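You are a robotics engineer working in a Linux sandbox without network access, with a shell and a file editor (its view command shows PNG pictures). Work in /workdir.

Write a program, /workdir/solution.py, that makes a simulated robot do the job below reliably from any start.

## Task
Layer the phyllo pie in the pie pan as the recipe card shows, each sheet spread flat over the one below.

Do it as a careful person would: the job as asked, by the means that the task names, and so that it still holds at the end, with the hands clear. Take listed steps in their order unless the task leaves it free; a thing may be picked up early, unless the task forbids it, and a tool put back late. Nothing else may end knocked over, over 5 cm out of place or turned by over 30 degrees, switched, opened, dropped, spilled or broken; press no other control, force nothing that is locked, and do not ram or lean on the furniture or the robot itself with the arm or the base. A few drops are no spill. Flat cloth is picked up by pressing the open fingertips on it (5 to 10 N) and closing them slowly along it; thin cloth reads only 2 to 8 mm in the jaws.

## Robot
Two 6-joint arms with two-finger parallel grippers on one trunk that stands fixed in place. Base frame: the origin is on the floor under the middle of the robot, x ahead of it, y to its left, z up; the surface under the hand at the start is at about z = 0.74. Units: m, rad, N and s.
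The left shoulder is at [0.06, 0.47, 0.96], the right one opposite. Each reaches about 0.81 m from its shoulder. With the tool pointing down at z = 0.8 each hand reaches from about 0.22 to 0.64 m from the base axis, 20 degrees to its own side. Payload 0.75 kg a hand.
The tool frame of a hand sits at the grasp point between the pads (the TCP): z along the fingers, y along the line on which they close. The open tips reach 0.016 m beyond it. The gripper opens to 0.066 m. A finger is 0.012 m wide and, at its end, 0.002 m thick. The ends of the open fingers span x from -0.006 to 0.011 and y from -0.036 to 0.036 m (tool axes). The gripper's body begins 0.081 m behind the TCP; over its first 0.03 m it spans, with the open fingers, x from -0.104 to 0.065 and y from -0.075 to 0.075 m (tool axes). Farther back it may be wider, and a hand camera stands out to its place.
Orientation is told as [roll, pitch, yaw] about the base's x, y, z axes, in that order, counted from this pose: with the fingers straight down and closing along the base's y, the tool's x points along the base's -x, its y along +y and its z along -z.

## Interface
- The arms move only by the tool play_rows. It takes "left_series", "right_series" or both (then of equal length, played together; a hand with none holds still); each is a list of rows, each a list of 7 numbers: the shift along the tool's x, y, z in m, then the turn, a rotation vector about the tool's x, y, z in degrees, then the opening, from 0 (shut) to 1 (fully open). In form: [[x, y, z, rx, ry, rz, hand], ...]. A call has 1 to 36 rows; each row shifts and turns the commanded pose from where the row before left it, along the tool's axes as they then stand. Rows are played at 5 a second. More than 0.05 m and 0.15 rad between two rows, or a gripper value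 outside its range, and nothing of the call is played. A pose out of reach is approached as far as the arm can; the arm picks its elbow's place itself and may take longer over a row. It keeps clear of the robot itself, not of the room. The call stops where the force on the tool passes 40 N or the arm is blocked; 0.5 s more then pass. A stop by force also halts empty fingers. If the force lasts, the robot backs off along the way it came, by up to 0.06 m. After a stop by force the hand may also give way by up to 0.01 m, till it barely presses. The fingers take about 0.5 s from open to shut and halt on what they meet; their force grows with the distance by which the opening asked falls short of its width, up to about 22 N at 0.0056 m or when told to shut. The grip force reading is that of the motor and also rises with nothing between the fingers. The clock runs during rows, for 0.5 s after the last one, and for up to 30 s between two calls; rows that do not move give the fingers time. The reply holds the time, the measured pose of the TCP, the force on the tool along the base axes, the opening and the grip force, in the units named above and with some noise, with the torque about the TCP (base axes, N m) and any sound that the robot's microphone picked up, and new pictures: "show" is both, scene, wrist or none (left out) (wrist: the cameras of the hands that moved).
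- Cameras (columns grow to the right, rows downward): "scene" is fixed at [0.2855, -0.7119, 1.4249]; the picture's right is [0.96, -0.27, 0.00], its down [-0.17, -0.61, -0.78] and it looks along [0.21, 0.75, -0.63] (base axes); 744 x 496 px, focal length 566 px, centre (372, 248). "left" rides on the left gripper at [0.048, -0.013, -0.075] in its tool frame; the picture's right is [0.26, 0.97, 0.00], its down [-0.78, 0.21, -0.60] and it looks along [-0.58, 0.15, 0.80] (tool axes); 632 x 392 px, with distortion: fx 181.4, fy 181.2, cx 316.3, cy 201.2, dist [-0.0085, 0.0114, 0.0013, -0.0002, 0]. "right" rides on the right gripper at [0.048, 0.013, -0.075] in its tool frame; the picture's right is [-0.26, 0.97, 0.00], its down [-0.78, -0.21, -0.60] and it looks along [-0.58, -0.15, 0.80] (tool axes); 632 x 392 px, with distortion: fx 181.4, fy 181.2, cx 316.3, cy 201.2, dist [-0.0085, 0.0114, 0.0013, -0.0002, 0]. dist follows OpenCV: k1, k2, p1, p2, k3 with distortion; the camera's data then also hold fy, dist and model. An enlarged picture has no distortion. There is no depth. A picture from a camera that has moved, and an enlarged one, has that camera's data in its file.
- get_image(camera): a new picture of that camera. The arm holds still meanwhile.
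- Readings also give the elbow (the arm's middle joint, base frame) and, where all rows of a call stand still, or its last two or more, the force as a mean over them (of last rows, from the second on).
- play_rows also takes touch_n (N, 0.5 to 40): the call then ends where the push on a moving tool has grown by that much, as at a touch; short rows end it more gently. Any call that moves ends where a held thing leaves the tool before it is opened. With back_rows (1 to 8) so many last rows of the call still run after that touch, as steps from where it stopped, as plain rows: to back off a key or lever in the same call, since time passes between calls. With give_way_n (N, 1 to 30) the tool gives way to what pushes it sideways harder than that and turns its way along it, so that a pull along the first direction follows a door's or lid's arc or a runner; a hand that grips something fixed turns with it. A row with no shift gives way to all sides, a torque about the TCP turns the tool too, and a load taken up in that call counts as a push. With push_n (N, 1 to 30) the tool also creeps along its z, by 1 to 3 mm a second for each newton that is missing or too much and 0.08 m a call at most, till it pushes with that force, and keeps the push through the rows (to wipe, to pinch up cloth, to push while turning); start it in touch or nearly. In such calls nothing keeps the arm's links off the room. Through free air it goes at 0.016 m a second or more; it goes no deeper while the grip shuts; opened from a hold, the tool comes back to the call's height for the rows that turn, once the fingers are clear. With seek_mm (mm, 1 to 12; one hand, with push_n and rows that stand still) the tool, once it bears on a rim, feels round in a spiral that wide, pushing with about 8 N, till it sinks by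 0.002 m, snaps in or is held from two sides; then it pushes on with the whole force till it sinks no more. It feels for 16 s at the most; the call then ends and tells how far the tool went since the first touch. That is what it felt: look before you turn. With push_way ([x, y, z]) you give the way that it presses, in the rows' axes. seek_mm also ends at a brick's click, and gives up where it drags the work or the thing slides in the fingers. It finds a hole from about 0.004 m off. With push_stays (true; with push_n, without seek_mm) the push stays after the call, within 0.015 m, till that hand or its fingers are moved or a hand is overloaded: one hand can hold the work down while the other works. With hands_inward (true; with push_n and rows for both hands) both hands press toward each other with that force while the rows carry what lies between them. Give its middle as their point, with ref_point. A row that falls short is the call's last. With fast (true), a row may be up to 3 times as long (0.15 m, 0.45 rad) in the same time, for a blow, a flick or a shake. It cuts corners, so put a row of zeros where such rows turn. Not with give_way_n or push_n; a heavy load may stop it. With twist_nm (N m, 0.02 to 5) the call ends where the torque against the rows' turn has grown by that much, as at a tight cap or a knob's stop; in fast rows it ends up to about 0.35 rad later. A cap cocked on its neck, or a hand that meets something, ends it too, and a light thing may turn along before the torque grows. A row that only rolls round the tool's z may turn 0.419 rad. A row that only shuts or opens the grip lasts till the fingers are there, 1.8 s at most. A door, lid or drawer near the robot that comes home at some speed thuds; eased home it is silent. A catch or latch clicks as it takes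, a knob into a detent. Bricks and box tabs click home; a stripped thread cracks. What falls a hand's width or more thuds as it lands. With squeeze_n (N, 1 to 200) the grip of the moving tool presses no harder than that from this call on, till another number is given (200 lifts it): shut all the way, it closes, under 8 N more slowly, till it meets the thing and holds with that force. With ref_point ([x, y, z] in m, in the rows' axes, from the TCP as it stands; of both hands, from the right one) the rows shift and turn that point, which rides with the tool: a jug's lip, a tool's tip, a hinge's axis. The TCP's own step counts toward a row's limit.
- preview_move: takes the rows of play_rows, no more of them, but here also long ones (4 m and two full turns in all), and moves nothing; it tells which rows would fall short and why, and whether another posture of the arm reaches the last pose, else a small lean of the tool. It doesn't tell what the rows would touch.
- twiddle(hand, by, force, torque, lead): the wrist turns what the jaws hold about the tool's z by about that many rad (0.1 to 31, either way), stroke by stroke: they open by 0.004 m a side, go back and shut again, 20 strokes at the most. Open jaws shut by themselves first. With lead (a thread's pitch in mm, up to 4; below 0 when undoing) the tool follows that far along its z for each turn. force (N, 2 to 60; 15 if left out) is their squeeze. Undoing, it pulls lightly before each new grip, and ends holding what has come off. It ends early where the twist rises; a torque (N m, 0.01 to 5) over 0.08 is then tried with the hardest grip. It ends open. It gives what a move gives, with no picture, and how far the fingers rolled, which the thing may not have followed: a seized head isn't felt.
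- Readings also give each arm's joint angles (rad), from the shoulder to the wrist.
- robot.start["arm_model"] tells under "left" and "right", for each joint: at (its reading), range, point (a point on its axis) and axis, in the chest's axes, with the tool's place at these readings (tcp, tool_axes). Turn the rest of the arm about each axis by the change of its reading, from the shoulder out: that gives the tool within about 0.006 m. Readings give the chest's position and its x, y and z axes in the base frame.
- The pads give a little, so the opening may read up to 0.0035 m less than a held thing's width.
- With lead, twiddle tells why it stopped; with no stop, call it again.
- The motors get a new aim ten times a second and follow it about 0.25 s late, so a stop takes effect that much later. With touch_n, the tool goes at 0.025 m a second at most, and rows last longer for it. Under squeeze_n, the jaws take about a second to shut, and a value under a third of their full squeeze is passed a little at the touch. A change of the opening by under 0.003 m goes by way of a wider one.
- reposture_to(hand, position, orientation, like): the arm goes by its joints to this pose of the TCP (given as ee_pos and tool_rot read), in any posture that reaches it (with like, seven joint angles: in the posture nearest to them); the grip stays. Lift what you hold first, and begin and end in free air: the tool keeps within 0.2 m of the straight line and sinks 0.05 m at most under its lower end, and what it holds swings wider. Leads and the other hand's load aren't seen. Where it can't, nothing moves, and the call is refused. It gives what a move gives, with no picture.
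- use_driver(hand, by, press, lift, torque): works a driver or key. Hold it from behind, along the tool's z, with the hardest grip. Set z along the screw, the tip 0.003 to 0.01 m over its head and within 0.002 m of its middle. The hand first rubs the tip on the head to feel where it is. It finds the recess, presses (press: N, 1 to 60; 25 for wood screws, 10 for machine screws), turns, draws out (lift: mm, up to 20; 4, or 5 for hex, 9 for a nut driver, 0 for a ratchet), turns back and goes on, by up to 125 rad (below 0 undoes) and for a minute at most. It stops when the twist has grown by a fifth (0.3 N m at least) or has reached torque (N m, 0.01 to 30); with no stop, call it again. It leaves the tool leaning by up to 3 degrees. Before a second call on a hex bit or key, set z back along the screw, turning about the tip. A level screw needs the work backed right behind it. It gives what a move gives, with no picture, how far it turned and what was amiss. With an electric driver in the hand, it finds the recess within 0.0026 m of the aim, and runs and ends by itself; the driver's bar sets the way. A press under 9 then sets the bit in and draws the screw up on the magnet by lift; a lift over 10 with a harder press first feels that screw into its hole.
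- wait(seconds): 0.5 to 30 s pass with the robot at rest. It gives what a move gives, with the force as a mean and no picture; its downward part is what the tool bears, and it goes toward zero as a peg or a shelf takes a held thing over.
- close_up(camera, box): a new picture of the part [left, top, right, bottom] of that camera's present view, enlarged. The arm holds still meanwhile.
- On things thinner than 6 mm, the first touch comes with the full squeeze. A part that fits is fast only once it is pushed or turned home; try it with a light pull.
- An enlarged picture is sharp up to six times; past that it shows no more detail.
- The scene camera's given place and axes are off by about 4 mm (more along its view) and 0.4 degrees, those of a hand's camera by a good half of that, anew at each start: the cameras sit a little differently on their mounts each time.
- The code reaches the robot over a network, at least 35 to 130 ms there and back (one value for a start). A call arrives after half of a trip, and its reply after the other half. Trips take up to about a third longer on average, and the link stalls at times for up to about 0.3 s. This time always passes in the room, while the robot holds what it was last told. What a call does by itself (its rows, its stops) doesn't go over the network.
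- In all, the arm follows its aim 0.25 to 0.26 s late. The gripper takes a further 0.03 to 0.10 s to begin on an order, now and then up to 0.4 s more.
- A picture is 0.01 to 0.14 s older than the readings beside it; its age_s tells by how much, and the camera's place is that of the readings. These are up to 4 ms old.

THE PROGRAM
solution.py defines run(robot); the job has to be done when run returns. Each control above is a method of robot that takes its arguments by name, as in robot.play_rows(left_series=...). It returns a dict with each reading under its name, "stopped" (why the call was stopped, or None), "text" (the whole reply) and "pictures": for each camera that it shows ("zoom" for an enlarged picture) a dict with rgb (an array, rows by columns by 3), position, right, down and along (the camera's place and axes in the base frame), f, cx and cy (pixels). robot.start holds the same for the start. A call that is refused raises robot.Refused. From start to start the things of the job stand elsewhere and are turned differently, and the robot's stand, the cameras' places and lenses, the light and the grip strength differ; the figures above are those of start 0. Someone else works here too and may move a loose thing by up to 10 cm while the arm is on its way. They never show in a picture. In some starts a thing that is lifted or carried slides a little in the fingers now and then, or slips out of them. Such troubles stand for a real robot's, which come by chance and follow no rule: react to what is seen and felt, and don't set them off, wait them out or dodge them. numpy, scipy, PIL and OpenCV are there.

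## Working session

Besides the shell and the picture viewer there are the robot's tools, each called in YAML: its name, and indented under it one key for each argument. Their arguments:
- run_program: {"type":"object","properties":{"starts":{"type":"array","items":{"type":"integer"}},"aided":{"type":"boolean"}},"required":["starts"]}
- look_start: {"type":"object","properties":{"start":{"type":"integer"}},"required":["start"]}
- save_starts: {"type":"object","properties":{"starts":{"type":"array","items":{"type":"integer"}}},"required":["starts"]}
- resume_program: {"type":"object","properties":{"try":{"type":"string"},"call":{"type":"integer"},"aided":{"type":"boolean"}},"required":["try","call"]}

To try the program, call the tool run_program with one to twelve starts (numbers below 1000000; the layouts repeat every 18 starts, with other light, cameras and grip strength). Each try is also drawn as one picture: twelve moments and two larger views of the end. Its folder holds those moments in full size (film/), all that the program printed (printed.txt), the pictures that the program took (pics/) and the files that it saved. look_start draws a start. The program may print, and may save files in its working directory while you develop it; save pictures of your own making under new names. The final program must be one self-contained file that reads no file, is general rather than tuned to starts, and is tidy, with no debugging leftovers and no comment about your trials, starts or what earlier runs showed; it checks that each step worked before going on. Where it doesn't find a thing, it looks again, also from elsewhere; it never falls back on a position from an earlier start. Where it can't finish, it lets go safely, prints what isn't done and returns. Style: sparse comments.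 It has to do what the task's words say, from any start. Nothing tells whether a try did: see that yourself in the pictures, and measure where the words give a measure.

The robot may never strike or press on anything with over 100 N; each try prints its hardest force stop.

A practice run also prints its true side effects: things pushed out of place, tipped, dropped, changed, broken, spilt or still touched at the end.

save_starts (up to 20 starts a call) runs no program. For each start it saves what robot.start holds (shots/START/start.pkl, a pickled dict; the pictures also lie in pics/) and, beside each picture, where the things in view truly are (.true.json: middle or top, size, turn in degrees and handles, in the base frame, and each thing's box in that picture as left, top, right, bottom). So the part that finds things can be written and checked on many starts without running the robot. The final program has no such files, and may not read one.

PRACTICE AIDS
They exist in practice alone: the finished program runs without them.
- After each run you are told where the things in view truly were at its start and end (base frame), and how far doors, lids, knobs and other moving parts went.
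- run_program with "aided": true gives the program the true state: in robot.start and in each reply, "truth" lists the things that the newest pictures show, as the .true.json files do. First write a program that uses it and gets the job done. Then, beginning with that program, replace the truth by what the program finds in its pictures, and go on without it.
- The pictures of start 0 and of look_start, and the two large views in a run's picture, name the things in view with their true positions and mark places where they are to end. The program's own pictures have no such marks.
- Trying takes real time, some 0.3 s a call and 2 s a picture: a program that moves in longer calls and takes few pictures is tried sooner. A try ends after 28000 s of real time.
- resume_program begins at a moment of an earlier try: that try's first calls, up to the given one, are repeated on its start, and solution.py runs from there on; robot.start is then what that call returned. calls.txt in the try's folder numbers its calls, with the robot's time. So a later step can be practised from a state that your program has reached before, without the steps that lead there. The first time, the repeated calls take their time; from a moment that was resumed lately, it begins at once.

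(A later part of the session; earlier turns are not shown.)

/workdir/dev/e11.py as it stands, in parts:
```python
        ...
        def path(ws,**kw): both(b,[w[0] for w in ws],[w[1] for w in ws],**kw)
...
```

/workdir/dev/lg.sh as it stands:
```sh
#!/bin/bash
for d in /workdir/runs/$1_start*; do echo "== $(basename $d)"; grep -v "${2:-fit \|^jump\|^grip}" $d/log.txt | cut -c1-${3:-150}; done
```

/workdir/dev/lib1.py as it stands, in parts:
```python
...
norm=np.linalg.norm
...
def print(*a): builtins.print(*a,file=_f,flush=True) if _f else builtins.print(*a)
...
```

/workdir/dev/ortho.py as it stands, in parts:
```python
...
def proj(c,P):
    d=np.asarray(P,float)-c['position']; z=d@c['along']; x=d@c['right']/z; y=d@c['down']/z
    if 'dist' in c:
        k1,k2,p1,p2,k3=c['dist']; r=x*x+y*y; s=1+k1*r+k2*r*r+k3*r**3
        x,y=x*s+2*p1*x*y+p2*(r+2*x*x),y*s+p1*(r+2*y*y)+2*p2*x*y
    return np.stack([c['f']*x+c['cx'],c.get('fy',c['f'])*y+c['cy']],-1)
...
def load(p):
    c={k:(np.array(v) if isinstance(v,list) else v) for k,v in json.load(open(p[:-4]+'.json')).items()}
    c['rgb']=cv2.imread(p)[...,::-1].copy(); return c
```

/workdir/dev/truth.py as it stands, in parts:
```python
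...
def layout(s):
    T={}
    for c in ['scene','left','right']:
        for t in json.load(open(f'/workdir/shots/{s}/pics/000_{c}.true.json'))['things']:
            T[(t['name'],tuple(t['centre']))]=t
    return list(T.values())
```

```bash
cd /workdir; cat dev/e15.py dev/t8.py dev/truth.py dev/ortho.py dev/mont.py; ls runs; dev/lg.sh 019 "^jump" 170
```

```text
MODES={0:('hang',68,0.6),9:('hang',60,0.8),2:('drag',0.12,0.03),8:('drag',0.17,0.02)}
def run(robot):
    b=Bot(robot); A=b.R; B=b.L; n=which(robot.start); pc,py=getpan(robot.start); pu=ee(py); pv=np.cross(UP,pu)
    mode,p1,p2=MODES[n]
    b.L.jump(pc+0.29*pv-0.0*pu+1.0*UP,tool(rad(-85),40)); b.last={**b.last,**robot.get_image(camera='scene')}
    K0=sorted(sheets(robot.start),key=lambda k:-k[0][1])
    room=lambda P:min(platform(P)-0.016,gap(P,pc,py,0.145,0.1125,0.764)-0.005,P[:,2].min()-0.743)
    room2=lambda P:min(platform(P)-0.018,(P[:,2]+0.02*(np.maximum(abs((P-pc)@pu)-0.125,abs((P-pc)@pv)-0.095)<0)).min()-0.768)
    for i in range(3):
        k=min(sheets(b.last),key=lambda k:norm(k[0]-K0[i][0])); d=k[3]-k[0]; y=np.arctan2(d[1],d[0]); K=k[0]*[1,1,0]; u=ee(y); v=np.cross(UP,u); W=0.066
        known=[s for s in sheets(b.last) if norm(s-k)>1e-6]
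        def tell(tag): showk(newest(b.last,known),pc,py,tag)
        def P(a,c,z,R,w=W): return tipR(K+a*u+c*v+z*UP,R,w)
        R1=fit('right',[(abs(p-45)+0.4*abs(al+15),tool(y+rad(al),p),(al,p)) for al in (0,-15,-30,-45,-60) for p in (45,50,55,60,65)],lambda R:[(P(-0.012,-0.011,0.752,R),W),(P(0.012,-0.012,0.752,R),W)],room,'scoop')
        ga,gc=0.022,-0.019; off=np.arctan2(-0.089-gc,0.121-ga); e0=ee(y+off); L=np.hypot(0.242-ga,(-0.178-gc)); T=K+ga*u+gc*v
        e=ee(py+off); end=pc+(ga-0.121)*pu+(gc+0.089)*pv; far=end+L*e; z0=0.744
        beta=50 if n==9 else 40
        R3=orient('right',T+0.783*UP,*slope(e0,35),beta,tool(y+rad(15),45),lambda P:min(room(P),gap(P,K+0.14*u-0.124*v,y,0.115,0.135,0.772)),w=0.04,tag='grip' if i==0 else None)
        A.jump(P(-0.015,-0.011,0.86,R1),R1)
        A.go([(P(-0.012,-0.011,0.78,R1),R1,1),(P(-0.012,-0.011,0.752,R1),R1)],step=0.02,learn=0.7,quiet=True)
        A.go([(P(0.014,-0.012,0.752,R1),R1),(P(0.019,-0.013,0.778,R1),R1),(P(ga,gc,0.781,R3,0.04),R3,0.6),(P(ga,gc,0.785,R3,0),R3,0,4),(None,None,0,2)],step=0.008,tag='grip')
        R=R3; ph=p1 if mode=='hang' else 65
        tilt=lambda X:ph-(ph-35)*np.clip((X/L-0.4)/0.6,0,1)**1.5
        def follow(pts,R,obst=None):
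            ws=[]
            for tip,ed,phi in pts:
                R=orient('right',tip,*slope(ed,phi),beta,R,obst); ws.append((tipR(tip,R),R))
            A.go(ws,step=0.012,ang=0.06,quiet=True); return R
        if mode=='hang':
            pts=[(T+(L-X)*e0+(0.772+h)*UP,e0,tilt(X)) for X,h in chain(L,p2,8,0.03)[::-1][1:]]; pts[-1]=(pts[-1][0]-0.04*e0+0.015*UP,e0,ph)
            R=follow(pts,R); print('  up  ',psi(newest(b.last,known),e0))
            R=follow([(far+(0.744+L+0.035)*UP,e,ph)],R); print('  hang',psi(newest(b.last,known),e))
            pts=[(far-X*e+(z0+h)*UP,e,tilt(X)) for X,h in chain(L,p2,9,0.028)]
            R=follow(pts[:4],R); tell('j3'); R=follow(pts[4:],R,room2)
        else:
            C=chain(L,0.45,40,0.028); j=np.argmin(abs(C[:,1]-p1)); X,h=C[j]; l=L-np.sqrt(h*h+2*0.45*0.1*h); ell=X-0.67*l+p2
            P0=T+(L-X+ell)*e0; P1=far-X*e+ell*e; m=0.6*norm(P1-P0); t=np.linspace(0,1,17)[:,None]
            pos=(2*t**3-3*t*t+1)*P0+(t**3-2*t*t+t)*m*-e0+(3*t*t-2*t**3)*P1+(t**3-t*t)*m*-e
            vel=(6*t*t-6*t)*P0+(3*t*t-4*t+1)*m*-e0+(6*t-6*t*t)*P1+(3*t*t-2*t)*m*-e; vel/=norm(vel,axis=1)[:,None]
            pts=[(T+(L-x)*e0+(0.772+g)*UP,e0,tilt(x)) for x,g in C[j:][::-4][1:]]
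            path=[(p+ell*w+(0.772-0.028*min(1,max(0,(s-0.3)/0.5))+h)*UP,-w,tilt(X)) for p,w,s in zip(pos,vel,t[:,0])]
            R=follow(pts+path[:9],R); tell('mid'); b.last={**b.last,**robot.get_image(camera='scene')}
            R=follow(path[9:],R); tell('in'); b.last={**b.last,**robot.get_image(camera='left')}
            pts=[(far-x*e+(z0+g)*UP,e,tilt(x)) for x,g in C[j:][::-4][::-1]]; R=follow(pts,R,room2)
        tip=pts[-1][0]; z=A.goal[1][:,2]; zz=unit(z*[1,1,0])
        A.go([(tipR(tip,R,0.02),R,0.3,3),(tipR(tip-0.035*zz+0.005*UP,R,0.02),R),(tipR(tip-0.045*zz+0.12*UP,R,0.02),R)],step=0.012,quiet=True)
        b.last={**b.last,**robot.get_image(camera='left')}; tell('END')
import sys,builtins
src=''.join(open(f'/workdir/dev/lib{i}.py').read() for i in (1,2,3)); g={'__name__':'lib1'}; exec(src,g); globals().update({k:v for k,v in g.items() if k!='__name__'})
from truth import layout
for n in (1,4,5,9,10,12,13,14,15,16):
    rep={'truth':layout(n)}; pc,py=getpan(rep); S=sorted(sheets(rep),key=lambda k:-k[0][1])
    if len(S)<3: print(n,'sheets not all seen',len(S)); continue
    for h,i,beta in (('right',0,50),('right',2,50),('left',0,0),('left',2,0)):
        k=S[i]; d=k[3]-k[0]
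        if h=='left' and norm(k[0][:2]-SH[h][:2])>0.75: continue
        print(n,h[0],i,sheet_plan(h,k[0]*[1,1,0],np.arctan2(d[1],d[0]),pc,py,beta)[-1])
import json,numpy as np
def layout(s):
    T={}
    for c in ['scene','left','right']:
        for t in json.load(open(f'/workdir/shots/{s}/pics/000_{c}.true.json'))['things']:
            T[(t['name'],tuple(t['centre']))]=t
    return list(T.values())
import numpy as np, cv2, pickle, json
def proj(c,P):
    d=np.asarray(P,float)-c['position']; z=d@c['along']; x=d@c['right']/z; y=d@c['down']/z
    if 'dist' in c:
        k1,k2,p1,p2,k3=c['dist']; r=x*x+y*y; s=1+k1*r+k2*r*r+k3*r**3
        x,y=x*s+2*p1*x*y+p2*(r+2*x*x),y*s+p1*(r+2*y*y)+2*p2*x*y
    return np.stack([c['f']*x+c['cx'],c.get('fy',c['f'])*y+c['cy']],-1)
def ortho(c,z,x0=-0.2,x1=0.9,y0=-0.7,y1=0.8,res=0.002):
    X,Y=np.meshgrid(np.arange(x1,x0,-res),np.arange(y1,y0,-res),indexing='ij')
    uv=proj(c,np.stack([X,Y,np.full_like(X,z)],-1)).astype(np.float32)
    return cv2.remap(c['rgb'],uv[...,0]-.5,uv[...,1]-.5,cv2.INTER_LINEAR)
def load(p):
    c={k:(np.array(v) if isinstance(v,list) else v) for k,v in json.load(open(p[:-4]+'.json')).items()}
    c['rgb']=cv2.imread(p)[...,::-1].copy(); return c
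import sys
from PIL import Image, ImageDraw
# usage: mont.py out cols width files...   (file may be path:l,t,r,b)
out,cols,W=sys.argv[1],int(sys.argv[2]),int(sys.argv[3])
ims=[]
for f in sys.argv[4:]:
    p,_,c=f.partition(':')
    im=Image.open(p).convert('RGB')
    if c: im=im.crop(tuple(map(int,c.split(','))))
    im=im.resize((W,int(im.height*W/im.width)),Image.LANCZOS)
    ImageDraw.Draw(im).text((3,3),'/'.join(p.split('/')[-3::2]) if p.count('/')>1 else p,fill=(0,255,0))
    ims.append(im)
rows=[ims[i:i+cols] for i in range(0,len(ims),cols)]
H=[max(i.height for i in r) for r in rows]
M=Image.new('RGB',(W*cols,sum(H)));y=0
for r,h in zip(rows,H):
    for j,i in enumerate(r): M.paste(i,(j*W,y))
    y+=h
M.save(out)
002_start9
003_start0
004_start0
005_start0
006_start0
006_start13
007_start0
007_start8
007_start9
008_start0
008_start3
008_start9
009_start11
009_start2
009_start3
009_start8
010_start11
010_start2
010_start5
010_start8
011_start0
011_start17
011_start2
011_start5
012_start8
013_start8
014_start10
014_start13
014_start14
014_start9
015_start0
015_start2
015_start8
015_start9
016_start0
016_start2
016_start9
017_start0
017_start2
017_start8
017_start9
018_start0
018_start2
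018_start8
018_start9
019_start10
019_start13
019_start14
019_start5
== 019_start10
scoop -10,40 v0.0 grip b55 p35 v0.0 dev [60 30 20] viol {0: 2.3, 1: 3.6, 2: 0.9, 7: 0.8} moved [0. 0. 0.]
grip r t=10.3 p=[ 0.411 -0.097  0.793] err=[ 0. -1. -1.] rot=0.5 F=[0.9, 0.7, 1.8] w=0.0015 q=[-86.  47.  43.]
   MSG right hand out of reach, approached as far as the arm can: row 7 (row 7: joint 2 at its end (1 is at the shoulder); short by 0.01 m and 0.0 rad)
   resync None
    in 62,29,161 -40,9,22 155,-123,17 244,6,66 open 0.66 
    END -116,94,9 -105,-81,0 138,-66,0 125,109,15 open 1.0 short [-2, -2, -1, 1, 0, -1] mid [10. 14.] yaw 4
   resync stopped in row 8 (left hand): the force on the tool changed 
  fill butt 0 tilt 25 25 touch 1.3 7.9 w 0.0007 0.0007 placed [ 18. 208.  -4.] 0
   resync stopped in row 3 (left hand): the force on the tool changed 
  fill butt 0 tilt 0 0 touch 11.4 21.7 w 0.0 0.0 placed [118. 196.  -4.] 0
scoop -10,40 v0.0 grip b55 p35 v0.0 dev [60 29 21] viol {0: 2.2, 1: 3.4, 2: 0.9, 7: 0.7} moved [ 0.  1. -1.]
grip r t=88.1 p=[ 0.4   -0.13   0.794] err=[-0. -1. -0.] rot=0.7 F=[0.9, 0.7, 2.2] w=0.0013 q=[-91.  46.  49.]
   MSG right hand out of reach, approached as far as the arm can: row 12 (row 12: joint 2 at its end (1 is at the shoulder); short by 0.01 m and 0.035 rad)
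   resync None
    in 60,29,158 -32,0,12 171,-126,17 250,8,76 open 0.69 
    END -123,94,17 -95,-78,1 140,-38,7 115,128,33 open 1.0 short [-3, -8, 0, -4, -6, -4] mid [ 9. 26.] yaw 9
   resync stopped in row 4 (left hand): the force on the tool changed 
  fill feta 7 tilt 25 25 touch 6.5 17.7 w 0.0 0.0 placed [-23. 313.  -9.] 7
   resync stopped in row 8 (left hand): the force on the tool changed 
  fill feta 7 tilt 0 0 touch 3.1 6.6 w 0.0408 0.0408 placed [  3.  -0. -10.] 0
scoop -10,40 v0.0 grip b55 p35 v0.0 dev [60 29 22] viol {0: 2.1, 1: 3.2, 2: 0.8, 7: 0.6} moved [2. 1. 0.]
grip r t=170.4 p=[ 0.39  -0.161  0.792] err=[ 0. -1. -2.] rot=0.7 F=[0.4, 0.5, 2.4] w=0.0014 q=[-96.  47.  56.]
   MSG right hand out of reach, approached as far as the arm can: row 13 (row 13: joint 2 at its end (1 is at the shoulder); short by 0.009 m and 0.017 rad)
   resync None
    in 47,40,160 -25,-2,14 183,-89,8 242,56,73 open 0.66 
    END -114,80,49 -75,-82,1 149,-16,28 111,140,43 open 0.98 short [-5, -17, -10, -7, -20, -8] mid [18. 30.] yaw 16
== 019_start13
scoop -10,45 v0.0 grip b54 p40 v0.0 dev [56 30 19] viol {0: 2.1, 1: 3.5, 2: 0.7, 6: 0.8, 7: 0.8} moved [0. 0. 0.]
grip r t=10.7 p=[ 0.336 -0.084  0.794] err=[ 1. -1. -1.] rot=0.3 F=[1.3, 0.3, 1.5] w=0.0017 q=[-128.   30.   62.]
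    in -44,21,156 -39,-109,36 182,-38,5 130,126,35 open 0.8 
   MSG right hand out of reach, approached as far as the arm can: row 12 (row 12: joint 2 at its end (1 is at the shoulder); short by 0.005 m and 0.017 rad)
    END -109,78,50 -58,-80,4 163,-1,30 103,161,10 open 0.99 short [-6, -5, -11, -6, -16, -11] mid [25. 39.] yaw 21
   resync stopped in row 8 (left hand): the force on the tool changed 
  fill butt 0 tilt 0 0 touch 0.5 5.2 w 0.0324 0.0324 placed [-1.  5.  1.] 0
   resync stopped in row 7 (left hand): the force on the tool changed 
  fill butt 14 tilt 0 0 touch 4.3 9.4 w 0.0 0.0 placed [99. -1.  1.] 0
scoop -10,40 v0.0 grip b49 p44 v0.0 dev [56 28 24] viol {0: 1.7, 1: 3.1, 2: 0.6} moved [ 10. -30.   4.]
grip r t=89.6 p=[ 0.356 -0.147  0.795] err=[ 1. -1. -1.] rot=0.3 F=[0.8, 0.4, 1.5] w=0.001 q=[-129.   26.   62.]
    in -39,21,161 -62,-98,35 165,-68,23 138,107,25 open 0.73 
   MSG right hand out of reach, approached as far as the arm can: row 12 (row 12: joint 2 at its end (1 is at the shoulder); short by 0.004 m and 0.017 rad)
    END -106,87,37 -83,-78,2 153,-45,27 128,126,16 open 1.0 short [-8, -4, -4, -3, -9, -7] mid [23. 22.] yaw 9
   resync stopped in row 8 (left hand): the force on the tool changed 
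  fill feta 0 tilt 0 0 touch 1.3 4.7 w 0.0408 0.0408 placed [0. 4. 0.] 0
   resync stopped in row 8 (left hand): the force on the tool changed 
  fill feta 0 tilt 0 0 touch 0.6 6.3 w 0.0404 0.0404 placed [ 2.  3. -9.] 0
scoop 0,35 v10.6 grip b79 p22 v0.7 dev [28 54 17] viol {1: 1.4, 2: 0.4} moved [  7. 370. -10.]
== 019_start14
scoop -40,35 v0.0 grip b-0 p34 v0.0 dev [29 61 12] viol {} moved [0. 0. 0.]
grip l t=13.7 p=[ 0.354 -0.104  0.79 ] err=[ 1.  2. -4.] rot=0.5 F=[0.3, -1.6, 2.1] w=0.0018 q=[-101.   23. -152.]
   MSG left hand out of reach, approached as far as the arm can: row 26 (row 26: joint 6 at its end (1 is at the shoulder); short by 0.006 m and 0.052 rad)
   MSG left hand out of reach, approached as far as the arm can: row 1 (row 1: joint 6 at its end (1 is at the shoulder); short by 0.002 m and 0.052 rad)
   resync None
   MSG left hand out of reach, approached as far as the arm can: row 4 (row 4: joint 6 at its end (1 is at the shoulder); short by 0.013 m and 0.052 rad)
   resync None
    in 57,-98,151 89,-157,36 84,-321,27 178,-178,-4 open 0.5 
   MSG left hand out of reach, approached as far as the arm can: row 26 (row 26: joint 6 at its end (1 is at the shoulder); short by 0.01 m and 0.017 rad)
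    END -34,83,3 -29,-82,1 58,-108,15 84,63,0 open 0.75 short [-13, -4, -122, -151, -88, -116] mid [ 20. -11.] yaw -13
   resync stopped in row 7 (left hand): the force on the tool changed 
  fill butt 0 tilt 10 20 touch 2.9 7.7 w 0.0323 0.0323 placed [ 22. 330.   4.] 0
   resync stopped in row 7 (left hand): the force on the tool changed 
  fill butt 0 tilt 0 0 touch 2.1 11.3 w 0.0006 0.0006 placed [102. -14.   0.] 0
scoop -40,45 v0.0 grip b-0 p40 v0.0 dev [25 32  8] viol {} moved [ 0.  1. -3.]
grip l t=92.6 p=[ 0.352 -0.138  0.794] err=[ 2.  2. -1.] rot=0.3 F=[3.0, -7.7, 0.0] w=0.0016 q=[-60.  26. 167.]
    in -49,38,156 -133,-48,32 79,-144,0 115,18,0 open 0.71 
    END -120,79,44 -156,-88,25 80,-118,30 109,45,0 open 1.0 short [-6, -10, -6, -3, -19, -3] mid [-22. -20.] yaw -8
   resync stopped in row 2 (left hand): the force on the tool changed 
  fill feta 12 tilt 20 20 touch 8.2 24.7 w 0.0 0.0 placed [-123.  237.  -10.] 6
   resync stopped in row 10 (left hand): the force on the tool changed
  fill feta 6 tilt 0 0 touch -2.7 3.6 w 0.0399 0.0399 placed [ 4.  1. -9.] 1
scoop -50,45 v0.0 grip b-0 p37 v0.0 dev [26 40 10] viol {} moved [3. 6. 2.]
grip l t=172.4 p=[ 0.349 -0.168  0.793] err=[ 1.  1. -1.] rot=0.6 F=[1.9, -8.4, -0.1] w=0.0014 q=[-62.  25. 167.]
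    in -47,36,160 -95,-103,59 115,-93,0 108,83,1 open 0.69 
    END -125,77,40 -135,-95,18 106,-101,7 104,73,2 open 1.0 short [-4, -4, -10, 0, -6, -8] mid [-13. -11.] yaw -1
== 019_start5
scoop -70,65 v0.0 grip b25 p64 v0.0 dev [47 21 12] viol {} moved [0. 0. 0.]
grip r t=11.2 p=[ 0.278 -0.228  0.799] err=[ 3.  0. -0.] rot=0.1 F=[0.6, 0.0, 0.7] w=0.0016 q=[-61.  22.  45.]
    in -49,32,153 -102,-100,49 126,-71,0 99,102,0 open 0.74 
    END -121,71,17 -99,-101,0 140,-64,12 113,106,0 open 1.0 short [-4, -5, -5, 0, -6, -4] mid [8. 3.] yaw 9
   resync stopped in row 7 (left hand): the force on the tool changed 
  fill butt 0 tilt 30 45 touch 5.8 10.5 w 0.0322 0.0322 placed [7. 4. 0.] 0
   resync stopped in row 8 (left hand): the force on the tool changed 
  fill butt 0 tilt 20 20 touch -0.4 10.3 w 0.0 0.0 placed [107.   4.   0.] 0
scoop -70,65 v0.0 grip b27 p64 v0.0 dev [42 20  7] viol {} moved [-1.  1.  1.]
grip r t=94.2 p=[ 0.278 -0.263  0.799] err=[ 2. -0. -0.] rot=0.5 F=[1.8, 0.8, 1.2] w=0.0017 q=[-74.  18.  52.]
    in -47,33,154 -110,-81,35 126,-104,1 124,73,3 open 0.79 
    END -113,69,28 -117,-96,0 126,-91,4 121,80,8 open 1.0 short [-11, -7, -7, 1, -11, -4] mid [ 4. -9.] yaw 2
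   resync stopped in row 3 (left hand): the force on the tool changed 
  fill feta 0 tilt 30 40 touch 13.9 18.8 w 0.0 0.0 placed [ 56. 197.  -7.] 0
   resync stopped in row 2 (left hand): the force on the tool changed 
  fill feta 0 tilt 20 20 touch 8.4 23.5 w 0.0 0.0 placed [156. 197.  -7.] 0
scoop -70,60 v0.0 grip b46 p62 v0.0 dev [25 13 10] viol {} moved [ 0.  0. -1.]
grip r t=176.9 p=[ 0.28  -0.298  0.8  ] err=[2. 0. 1.] rot=0.3 F=[2.1, 2.8, -0.1] w=0.0015 q=[-101.   15.   46.]
    in -43,36,166 -95,-99,66 115,-98,0 121,71,1 open 0.66 
    END -110,90,28 -122,-84,0 120,-95,1 123,75,1 open 1.0 short [-1, -8, -7, 0, -4, -8] mid [ 3. -4.] yaw -3
```

View /workdir/start0/pics/000_scene.png

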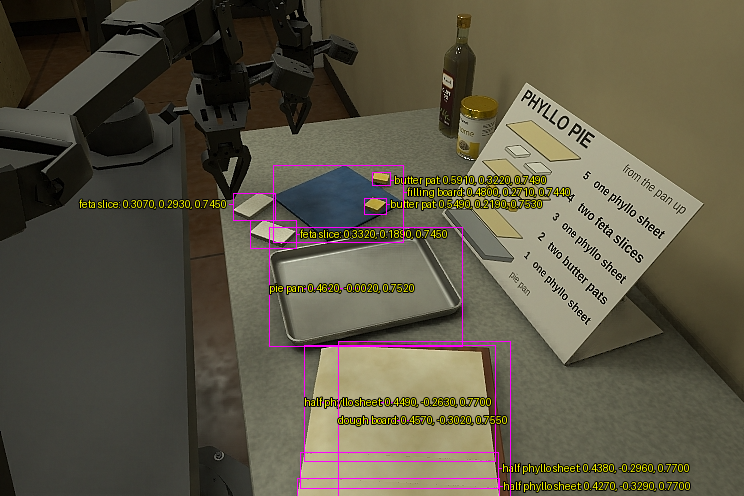

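```bash
cd /workdir; ls runs/019_start5 runs/019_start5/pics runs/019_start5/film | tr '\n' ' '; echo; cat runs/019_start5/printed.txt | tail -5; cat shots/0/pics/000_left.true.json | head -c 1500; echo; cat shots/0/pics/000_left.json
```

```text
runs/019_start5: calls.txt film film.png log.txt pics printed.txt solution.py  runs/019_start5/film: 00_0s.png 01_19s.png 02_36s.png 03_55s.png 04_72s.png 05_84s.png 06_105s.png 07_125s.png 08_144s.png 09_164s.png 10_188s.png 11_204s.png  runs/019_start5/pics: 000_left.json 000_left.png 000_right.json 000_right.png 000_scene.json 000_scene.png 002_scene.json 002_scene.png 010_scene.json 010_scene.png 014_right.json 014_right.png 014_scene.json 014_scene.png 028_scene.json 028_scene.png 041_scene.json 041_scene.png 043_scene.json 043_scene.png 051_scene.json 051_scene.png 055_right.json 055_right.png 055_scene.json 055_scene.png 069_scene.json 069_scene.png 081_scene.json 081_scene.png 083_scene.json 083_scene.png 091_scene.json 091_scene.png 094_right.json 094_right.png 094_scene.json 094_scene.png 
{"time_s": 0.0, "things": [{"name": "half phyllo sheet", "centre": [0.427, -0.329, 0.77], "corners": [[0.284, -0.375, 0.763], [0.513, -0.452, 0.77], [0.57, -0.283, 0.77], [0.341, -0.206, 0.763]], "top_z": 0.771, "own_corners": [[0.341, -0.206, 0.763], [0.284, -0.375, 0.763], [0.513, -0.452, 0.77], [0.57, -0.283, 0.77]], "lies_open": 1.0}, {"name": "half phyllo sheet", "centre": [0.438, -0.296, 0.77], "corners": [[0.295, -0.342, 0.763], [0.524, -0.419, 0.771], [0.581, -0.25, 0.77], [0.352, -0.173, 0.762]], "top_z": 0.771, "own_corners": [[0.352, -0.173, 0.762], [0.295, -0.342, 0.763], [0.524, -0.419, 0.771], [0.581, -0.25, 0.77]], "lies_open": 1.0}, {"name": "half phyllo sheet", "centre": [0.449, -0.263, 0.77], "corners": [[0.306, -0.309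, 0.764], [0.536, -0.386, 0.771], [0.592, -0.217, 0.77], [0.363, -0.14, 0.762]], "top_z": 0.772, "own_corners": [[0.363, -0.14, 0.762], [0.306, -0.309, 0.764], [0.536, -0.386, 0.771], [0.592, -0.217, 0.77]], "lies_open": 1.0, "box": [-50, 64, -7, 139]}, {"name": "butter pat", "centre": [0.549, 0.219, 0.753], "size": [0.034, 0.034, 0.01], "yaw": -139.0, "tilt": 0, "foot_top_z": [0.748, 0.758], "box": [284, 181, 308, 203]}, {"name": "butter pat", "centre": [0.591, 0.322, 0.749], "size": [0.034, 0.034, 0.01], "yaw": 65.0, "tilt": 10, "foot_top_z": [0.74, 0.758], "box": [330, 206, 353, 223]}, {"name": "feta slice", "centre": [0.332, 0.189, 0.745], "size": [0.046, 0.078, 0.011], "yaw": 46.0, "tilt": 0, "foot_top_z": [0.74, 0.751], "box": [261, 0, 33
{"position": [0.3513, 0.209, 1.0459], "right": [-0.2519, 0.9677, 0.0115], "down": [0.7843, 0.1971, 0.5882], "along": [0.567, 0.1572, -0.8086], "f": 181.4, "cx": 316.3, "cy": 201.2, "fy": 181.2, "dist": [-0.0085, 0.0114, 0.0013, -0.0002, 0], "model": "radial", "age_s": 0.045}
```

```bash
cd /workdir; r=runs/019_start5/pics; python dev/mont.py /tmp/m.png 3 620 $r/014_scene.png $r/028_scene.png $r/055_scene.png $r/014_right.png $r/055_right.png $r/094_scene.png
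```

```text
(no output)
```

View /tmp/m.png

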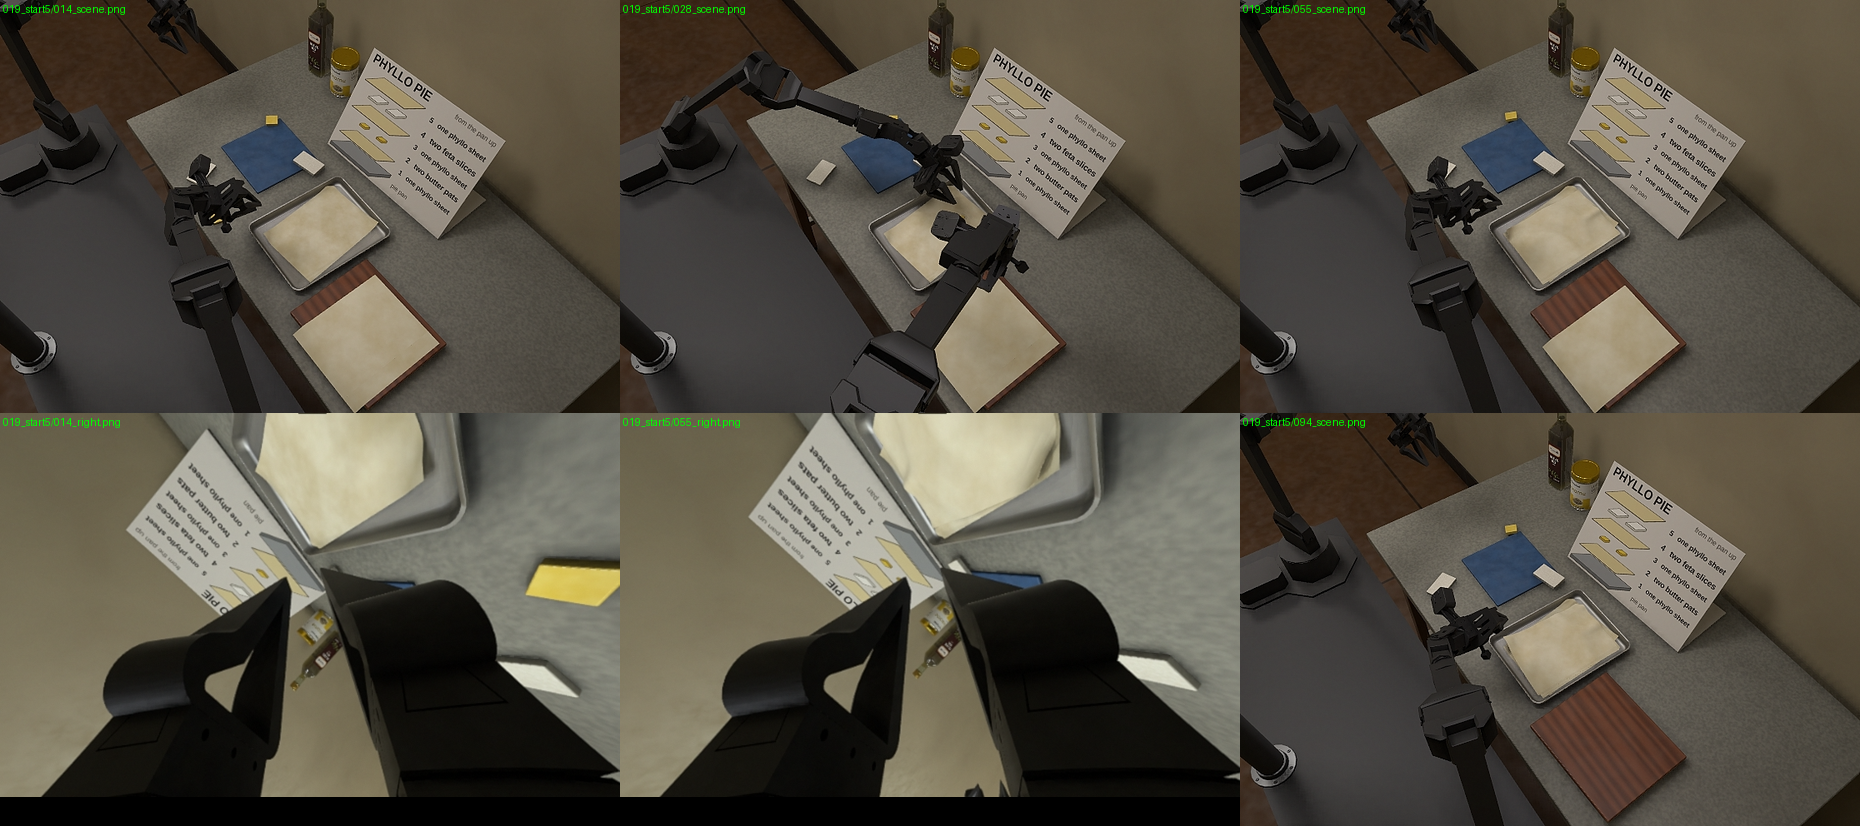

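```bash
cd /workdir; cat > dev/t9.py <<'E'
import sys,json,numpy as np
sys.path.insert(0,'dev')
from ortho import *
from scipy.optimize import least_squares
from scipy.spatial.transform import Rotation as Rot
np.set_printoptions(precision=1,suppress=True,linewidth=170)
def pts(t):
    if 'own_corners' in t: return None
    s=np.array(t['size'])/2; G=np.array(np.meshgrid(*[(-x,x) for x in s])).reshape(3,-1).T
    return np.array(t['centre'])+G@Rot.from_euler('z',t['yaw'],degrees=True).as_matrix().T
for s in range(18):
  for cam in ('scene','left','right'):
    c=load(f'shots/{s}/pics/000_{cam}.png'); T=json.load(open(f'shots/{s}/pics/000_{cam}.true.json'))['things']; H,W=c['rgb'].shape[:2]
    O=[(pts(t),np.array(t['box'],float),t['name']) for t in T if 'box' in t and pts(t) is not None and not t.get('tilt') and any(k in t['name'] for k in('butter','feta','board','pan'))]
    O=[o for o in O if o[1][0]>-100 and o[1][1]>-60 and o[1][2]<W+100 and o[1][3]<H+60]
    if len(O)<3: continue
    def res(x):
        R=Rot.from_rotvec(x[:3]).as_matrix(); d=dict(c,position=c['position']+x[3:],right=R@c['right'],down=R@c['down'],along=R@c['along'])
        r=[]
        for P,b,n in O:
            uv=proj(d,P); r+=list(np.r_[uv.min(0),uv.max(0)]-b)
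        return np.r_[r,x[3:]/0.03]
    f=least_squares(res,np.zeros(6),loss='soft_l1'); print(s,cam,len(O),'rms0 %.1f rms %.1f'%(np.std(res(np.zeros(6))),np.std(f.fun)),'rot',np.degrees(f.x[:3]),'pos',f.x[3:]*1e3)
E
python dev/t9.py
```

```text
0 scene 6 rms0 10.2 rms 3.6 rot [-2.1 -1.5 -2.5] pos [-73.2 -26.4  73. ]
0 left 6 rms0 4271.2 rms 44.4 rot [-22.5   2.6  -2.7] pos [ 17.  130.6 -13.3]
0 right 5 rms0 17.1 rms 11.1 rot [ 1.7 -2.3  2.1] pos [-21.9  -2.   -4.6]
1 scene 6 rms0 7.8 rms 3.0 rot [-2.2 -3.9 -1.7] pos [-104.9   28.1   24.4]
1 left 6 rms0 3376.0 rms 28.7 rot [-18.9 -11.8 -11.3] pos [-80.5 140.1 -45. ]
1 right 4 rms0 314.0 rms 28.8 rot [11.7 15.7  1.8] pos [ 91.  -98.3  26.2]
2 scene 5 rms0 5.5 rms 4.7 rot [ 0.1  0.7 -0.9] pos [14.9 11.6 25.3]
2 left 5 rms0 128.7 rms 19.6 rot [-10.9  -3.2  -4.6] pos [-40.4  72.  -20.4]
2 right 4 rms0 31.8 rms 17.9 rot [ 2.3 14.3  3.6] pos [ 86.5 -36.4   5.1]
3 scene 6 rms0 2.0 rms 1.3 rot [ 0.1 -2.6 -0. ] pos [-41.6  -3.5  -9.3]
3 left 3 rms0 20.1 rms 7.1 rot [-1.8  3.4  8.3] pos [-46.5  -1.1  44.9]
3 right 4 rms0 24.3 rms 7.4 rot [ 0.2 -0.   4.4] pos [-9.5 -3.1 -0.3]
4 scene 7 rms0 11.3 rms 4.2 rot [-2.7 -1.1 -2.9] pos [-97.6  13.7  60.5]
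4 left 7 rms0 12.0 rms 7.3 rot [-1.8 -4.3 -1.7] pos [-22.2  12.4  -9. ]
4 right 6 rms0 62.7 rms 24.6 rot [12.   8.7  6.4] pos [  98.8 -156.1  -23.4]
5 scene 7 rms0 4.1 rms 4.0 rot [-0.8 -0.9 -0.2] pos [-21.5   5.1  12. ]
5 left 7 rms0 130.6 rms 8.1 rot [-10.7   2.1   0.5] pos [-13.   75.2  13. ]
5 right 5 rms0 11.9 rms 11.3 rot [-0.  -0.7  1.3] pos [-9.7 -3.3  0.1]
6 scene 7 rms0 14.6 rms 14.8 rot [-0.3 -0.6  0. ] pos [-14.3   6.1   0.6]
6 left 7 rms0 630.8 rms 31.3 rot [-22.3  -5.1  -1.9] pos [-35.6 146.6  33.1]
6 right 6 rms0 66.2 rms 20.7 rot [ 6.5 12.4  1. ] pos [ 92.3 -52.    7.3]
7 scene 6 rms0 6.0 rms 5.7 rot [ 0.8 -2.2  0.5] pos [-49.  -15.9  -4.6]
7 left 6 rms0 42.9 rms 15.5 rot [-9.   0.7 -1.6] pos [  1.6 102.7  52.7]
7 right 5 rms0 161.6 rms 31.5 rot [10.4 17.   3.3] pos [ 103.3 -111.2    8. ]
8 scene 5 rms0 2.4 rms 1.2 rot [ 0.8 -1.4 -0.3] pos [-28.7  -1.    6.7]
8 left 5 rms0 61.1 rms 21.7 rot [-23.6 -11.2  -8. ] pos [-81.2 196.3 -13.1]
8 right 5 rms0 141.1 rms 24.1 rot [15.  15.3  3.8] pos [ 114.8 -155.   -12.8]
9 scene 5 rms0 3.4 rms 2.1 rot [ 0.6 -2.3 -0.1] pos [-24.3  -8.3  -8.5]
9 left 5 rms0 129.2 rms 14.9 rot [-8.4  0.8 -5.7] pos [ 5.7 67.2 12. ]
9 right 4 rms0 13.2 rms 6.6 rot [ 2.5  0.9 -1.8] pos [-16.6  -8.9   7.7]
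10 scene 5 rms0 7.5 rms 4.4 rot [ 0.4 -1.1 -0.1] pos [-31.5 -25.6  12.9]
10 left 5 rms0 502.5 rms 27.9 rot [-18.6   8.4  -9. ] pos [ 75.8 145.6   5. ]
10 right 4 rms0 98.9 rms 20.6 rot [14.2  3.3  3. ] pos [  14.8 -120.9  -14. ]
11 scene 7 rms0 3.6 rms 1.1 rot [-0.1 -1.1 -0.3] pos [-13.8  -3.9  -1. ]
11 left 7 rms0 40.0 rms 14.4 rot [-17.2  -9.5   0.2] pos [-55.4 129.5 -11.1]
11 right 5 rms0 12.8 rms 10.5 rot [-1.7 -1.8 -1.5] pos [-27.1   1.9   5.9]
12 scene 6 rms0 9.2 rms 9.3 rot [-0.2 -2.5  0.1] pos [-45.3  -0.5 -16.8]
12 left 5 rms0 5462.6 rms 38.9 rot [-13.6 -23.6 -13.4] pos [-178.8  113.2  -12. ]
12 right 4 rms0 66.7 rms 14.1 rot [11.9 -5.9  5.5] pos [ -11.  -134.9  -32. ]
13 scene 6 rms0 2.5 rms 1.2 rot [ 1.1 -2.5 -0.1] pos [-37.1  -6.1  11.9]
13 left 6 rms0 104.3 rms 15.1 rot [-13.9   2.7   1.4] pos [ 16.7 102.1   3.6]
13 right 5 rms0 260.8 rms 27.6 rot [14.3 16.6  1.9] pos [  82.1 -171.6    1.4]
14 scene 5 rms0 2.7 rms 1.6 rot [ 0.3 -1.4 -0.1] pos [-28.7   3.8  -7. ]
14 left 5 rms0 2683.5 rms 38.2 rot [-20.2 -23.2 -15.5] pos [-96.  181.5 -85. ]
14 right 3 rms0 11.6 rms 11.6 rot [-0.2 -0.1  0.2] pos [-2.9  0.1  3.7]
15 scene 6 rms0 3.4 rms 3.2 rot [ 0.1 -1.   0.1] pos [-25.1  -0.3  -0.8]
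15 left 6 rms0 70.5 rms 6.3 rot [-7.5  4.   0.7] pos [30.4 39.6 40.5]
15 right 5 rms0 33.7 rms 13.8 rot [11.6  2.4 -2.6] pos [  -4.  -111.6  -37.4]
16 scene 5 rms0 8.5 rms 7.8 rot [ 0.7 -1.8 -0.2] pos [-39.4  -1.2  -8.3]
16 left 5 rms0 566.1 rms 21.7 rot [-15.5   2.4  -3.8] pos [ 28.3 110.   51.6]
16 right 3 rms0 145.8 rms 13.0 rot [ 8.6 10.   4.8] pos [ 72.9 -64.4  27.8]
17 scene 4 rms0 3.9 rms 2.2 rot [-0.2 -0.6 -0.2] pos [-17.8  -8.5  25.7]
17 left 4 rms0 85.1 rms 22.0 rot [-24.5  -4.3  -2.4] pos [-16.2 202.6  -4.4]
17 right 4 rms0 51.1 rms 12.9 rot [  2.9 -10.9   3.9] pos [-64.1 -15.5 -12.7]
```

```bash
cd /workdir; cat > dev/ov.py <<'E'
import sys,json,numpy as np,cv2
sys.path.insert(0,'/workdir/dev')
from ortho import *
from truth import layout
def outl(t):
    if 'own_corners' in t: return np.array(t['own_corners'])
    if not any(k in t['name'] for k in('butter','feta','board','pan')): return None
    a=np.radians(t['yaw']); u=np.array([np.cos(a),np.sin(a),0]); v=np.array([-u[1],u[0],0]); s=np.array(t['size'])/2
    return np.array([np.array(t['centre'])+i*s[0]*u+j*s[1]*v+[0,0,s[2]] for i,j in((1,1),(1,-1),(-1,-1),(-1,1))])
def draw(c,T,k=1,im=None,col=(255,0,255)):
    if im is None: im=cv2.resize(c['rgb'],None,fx=k,fy=k,interpolation=cv2.INTER_CUBIC)
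    for t in T:
        K=outl(t) if isinstance(t,dict) else t
        if K is None: continue
        P=np.vstack([np.linspace(K[i],K[(i+1)%len(K)],12) for i in range(len(K))]); d=P-c['position']
        ok=d@c['along']>0.35*np.linalg.norm(d,axis=1); uv=proj(c,P)*k
        for i in range(len(P)-1):
            if ok[i] and ok[i+1]: cv2.line(im,tuple(np.round(uv[i]*4).astype(int)),tuple(np.round(uv[i+1]*4).astype(int)),col,1,cv2.LINE_AA,2)
    return im
if __name__=='__main__':
    rows=[]
    for s in map(int,sys.argv[1:]):
        ims=[draw(load(f'/workdir/shots/{s}/pics/000_{cam}.png'),layout(s)) for cam in('left','right','scene')]
        ims[2]=cv2.resize(ims[2],(588,392)); rows.append(np.hstack(ims))
    cv2.imwrite('/tmp/m.png',np.vstack(rows)[...,::-1])
E
python dev/ov.py 0 4 7
```

```text
(no output)
```

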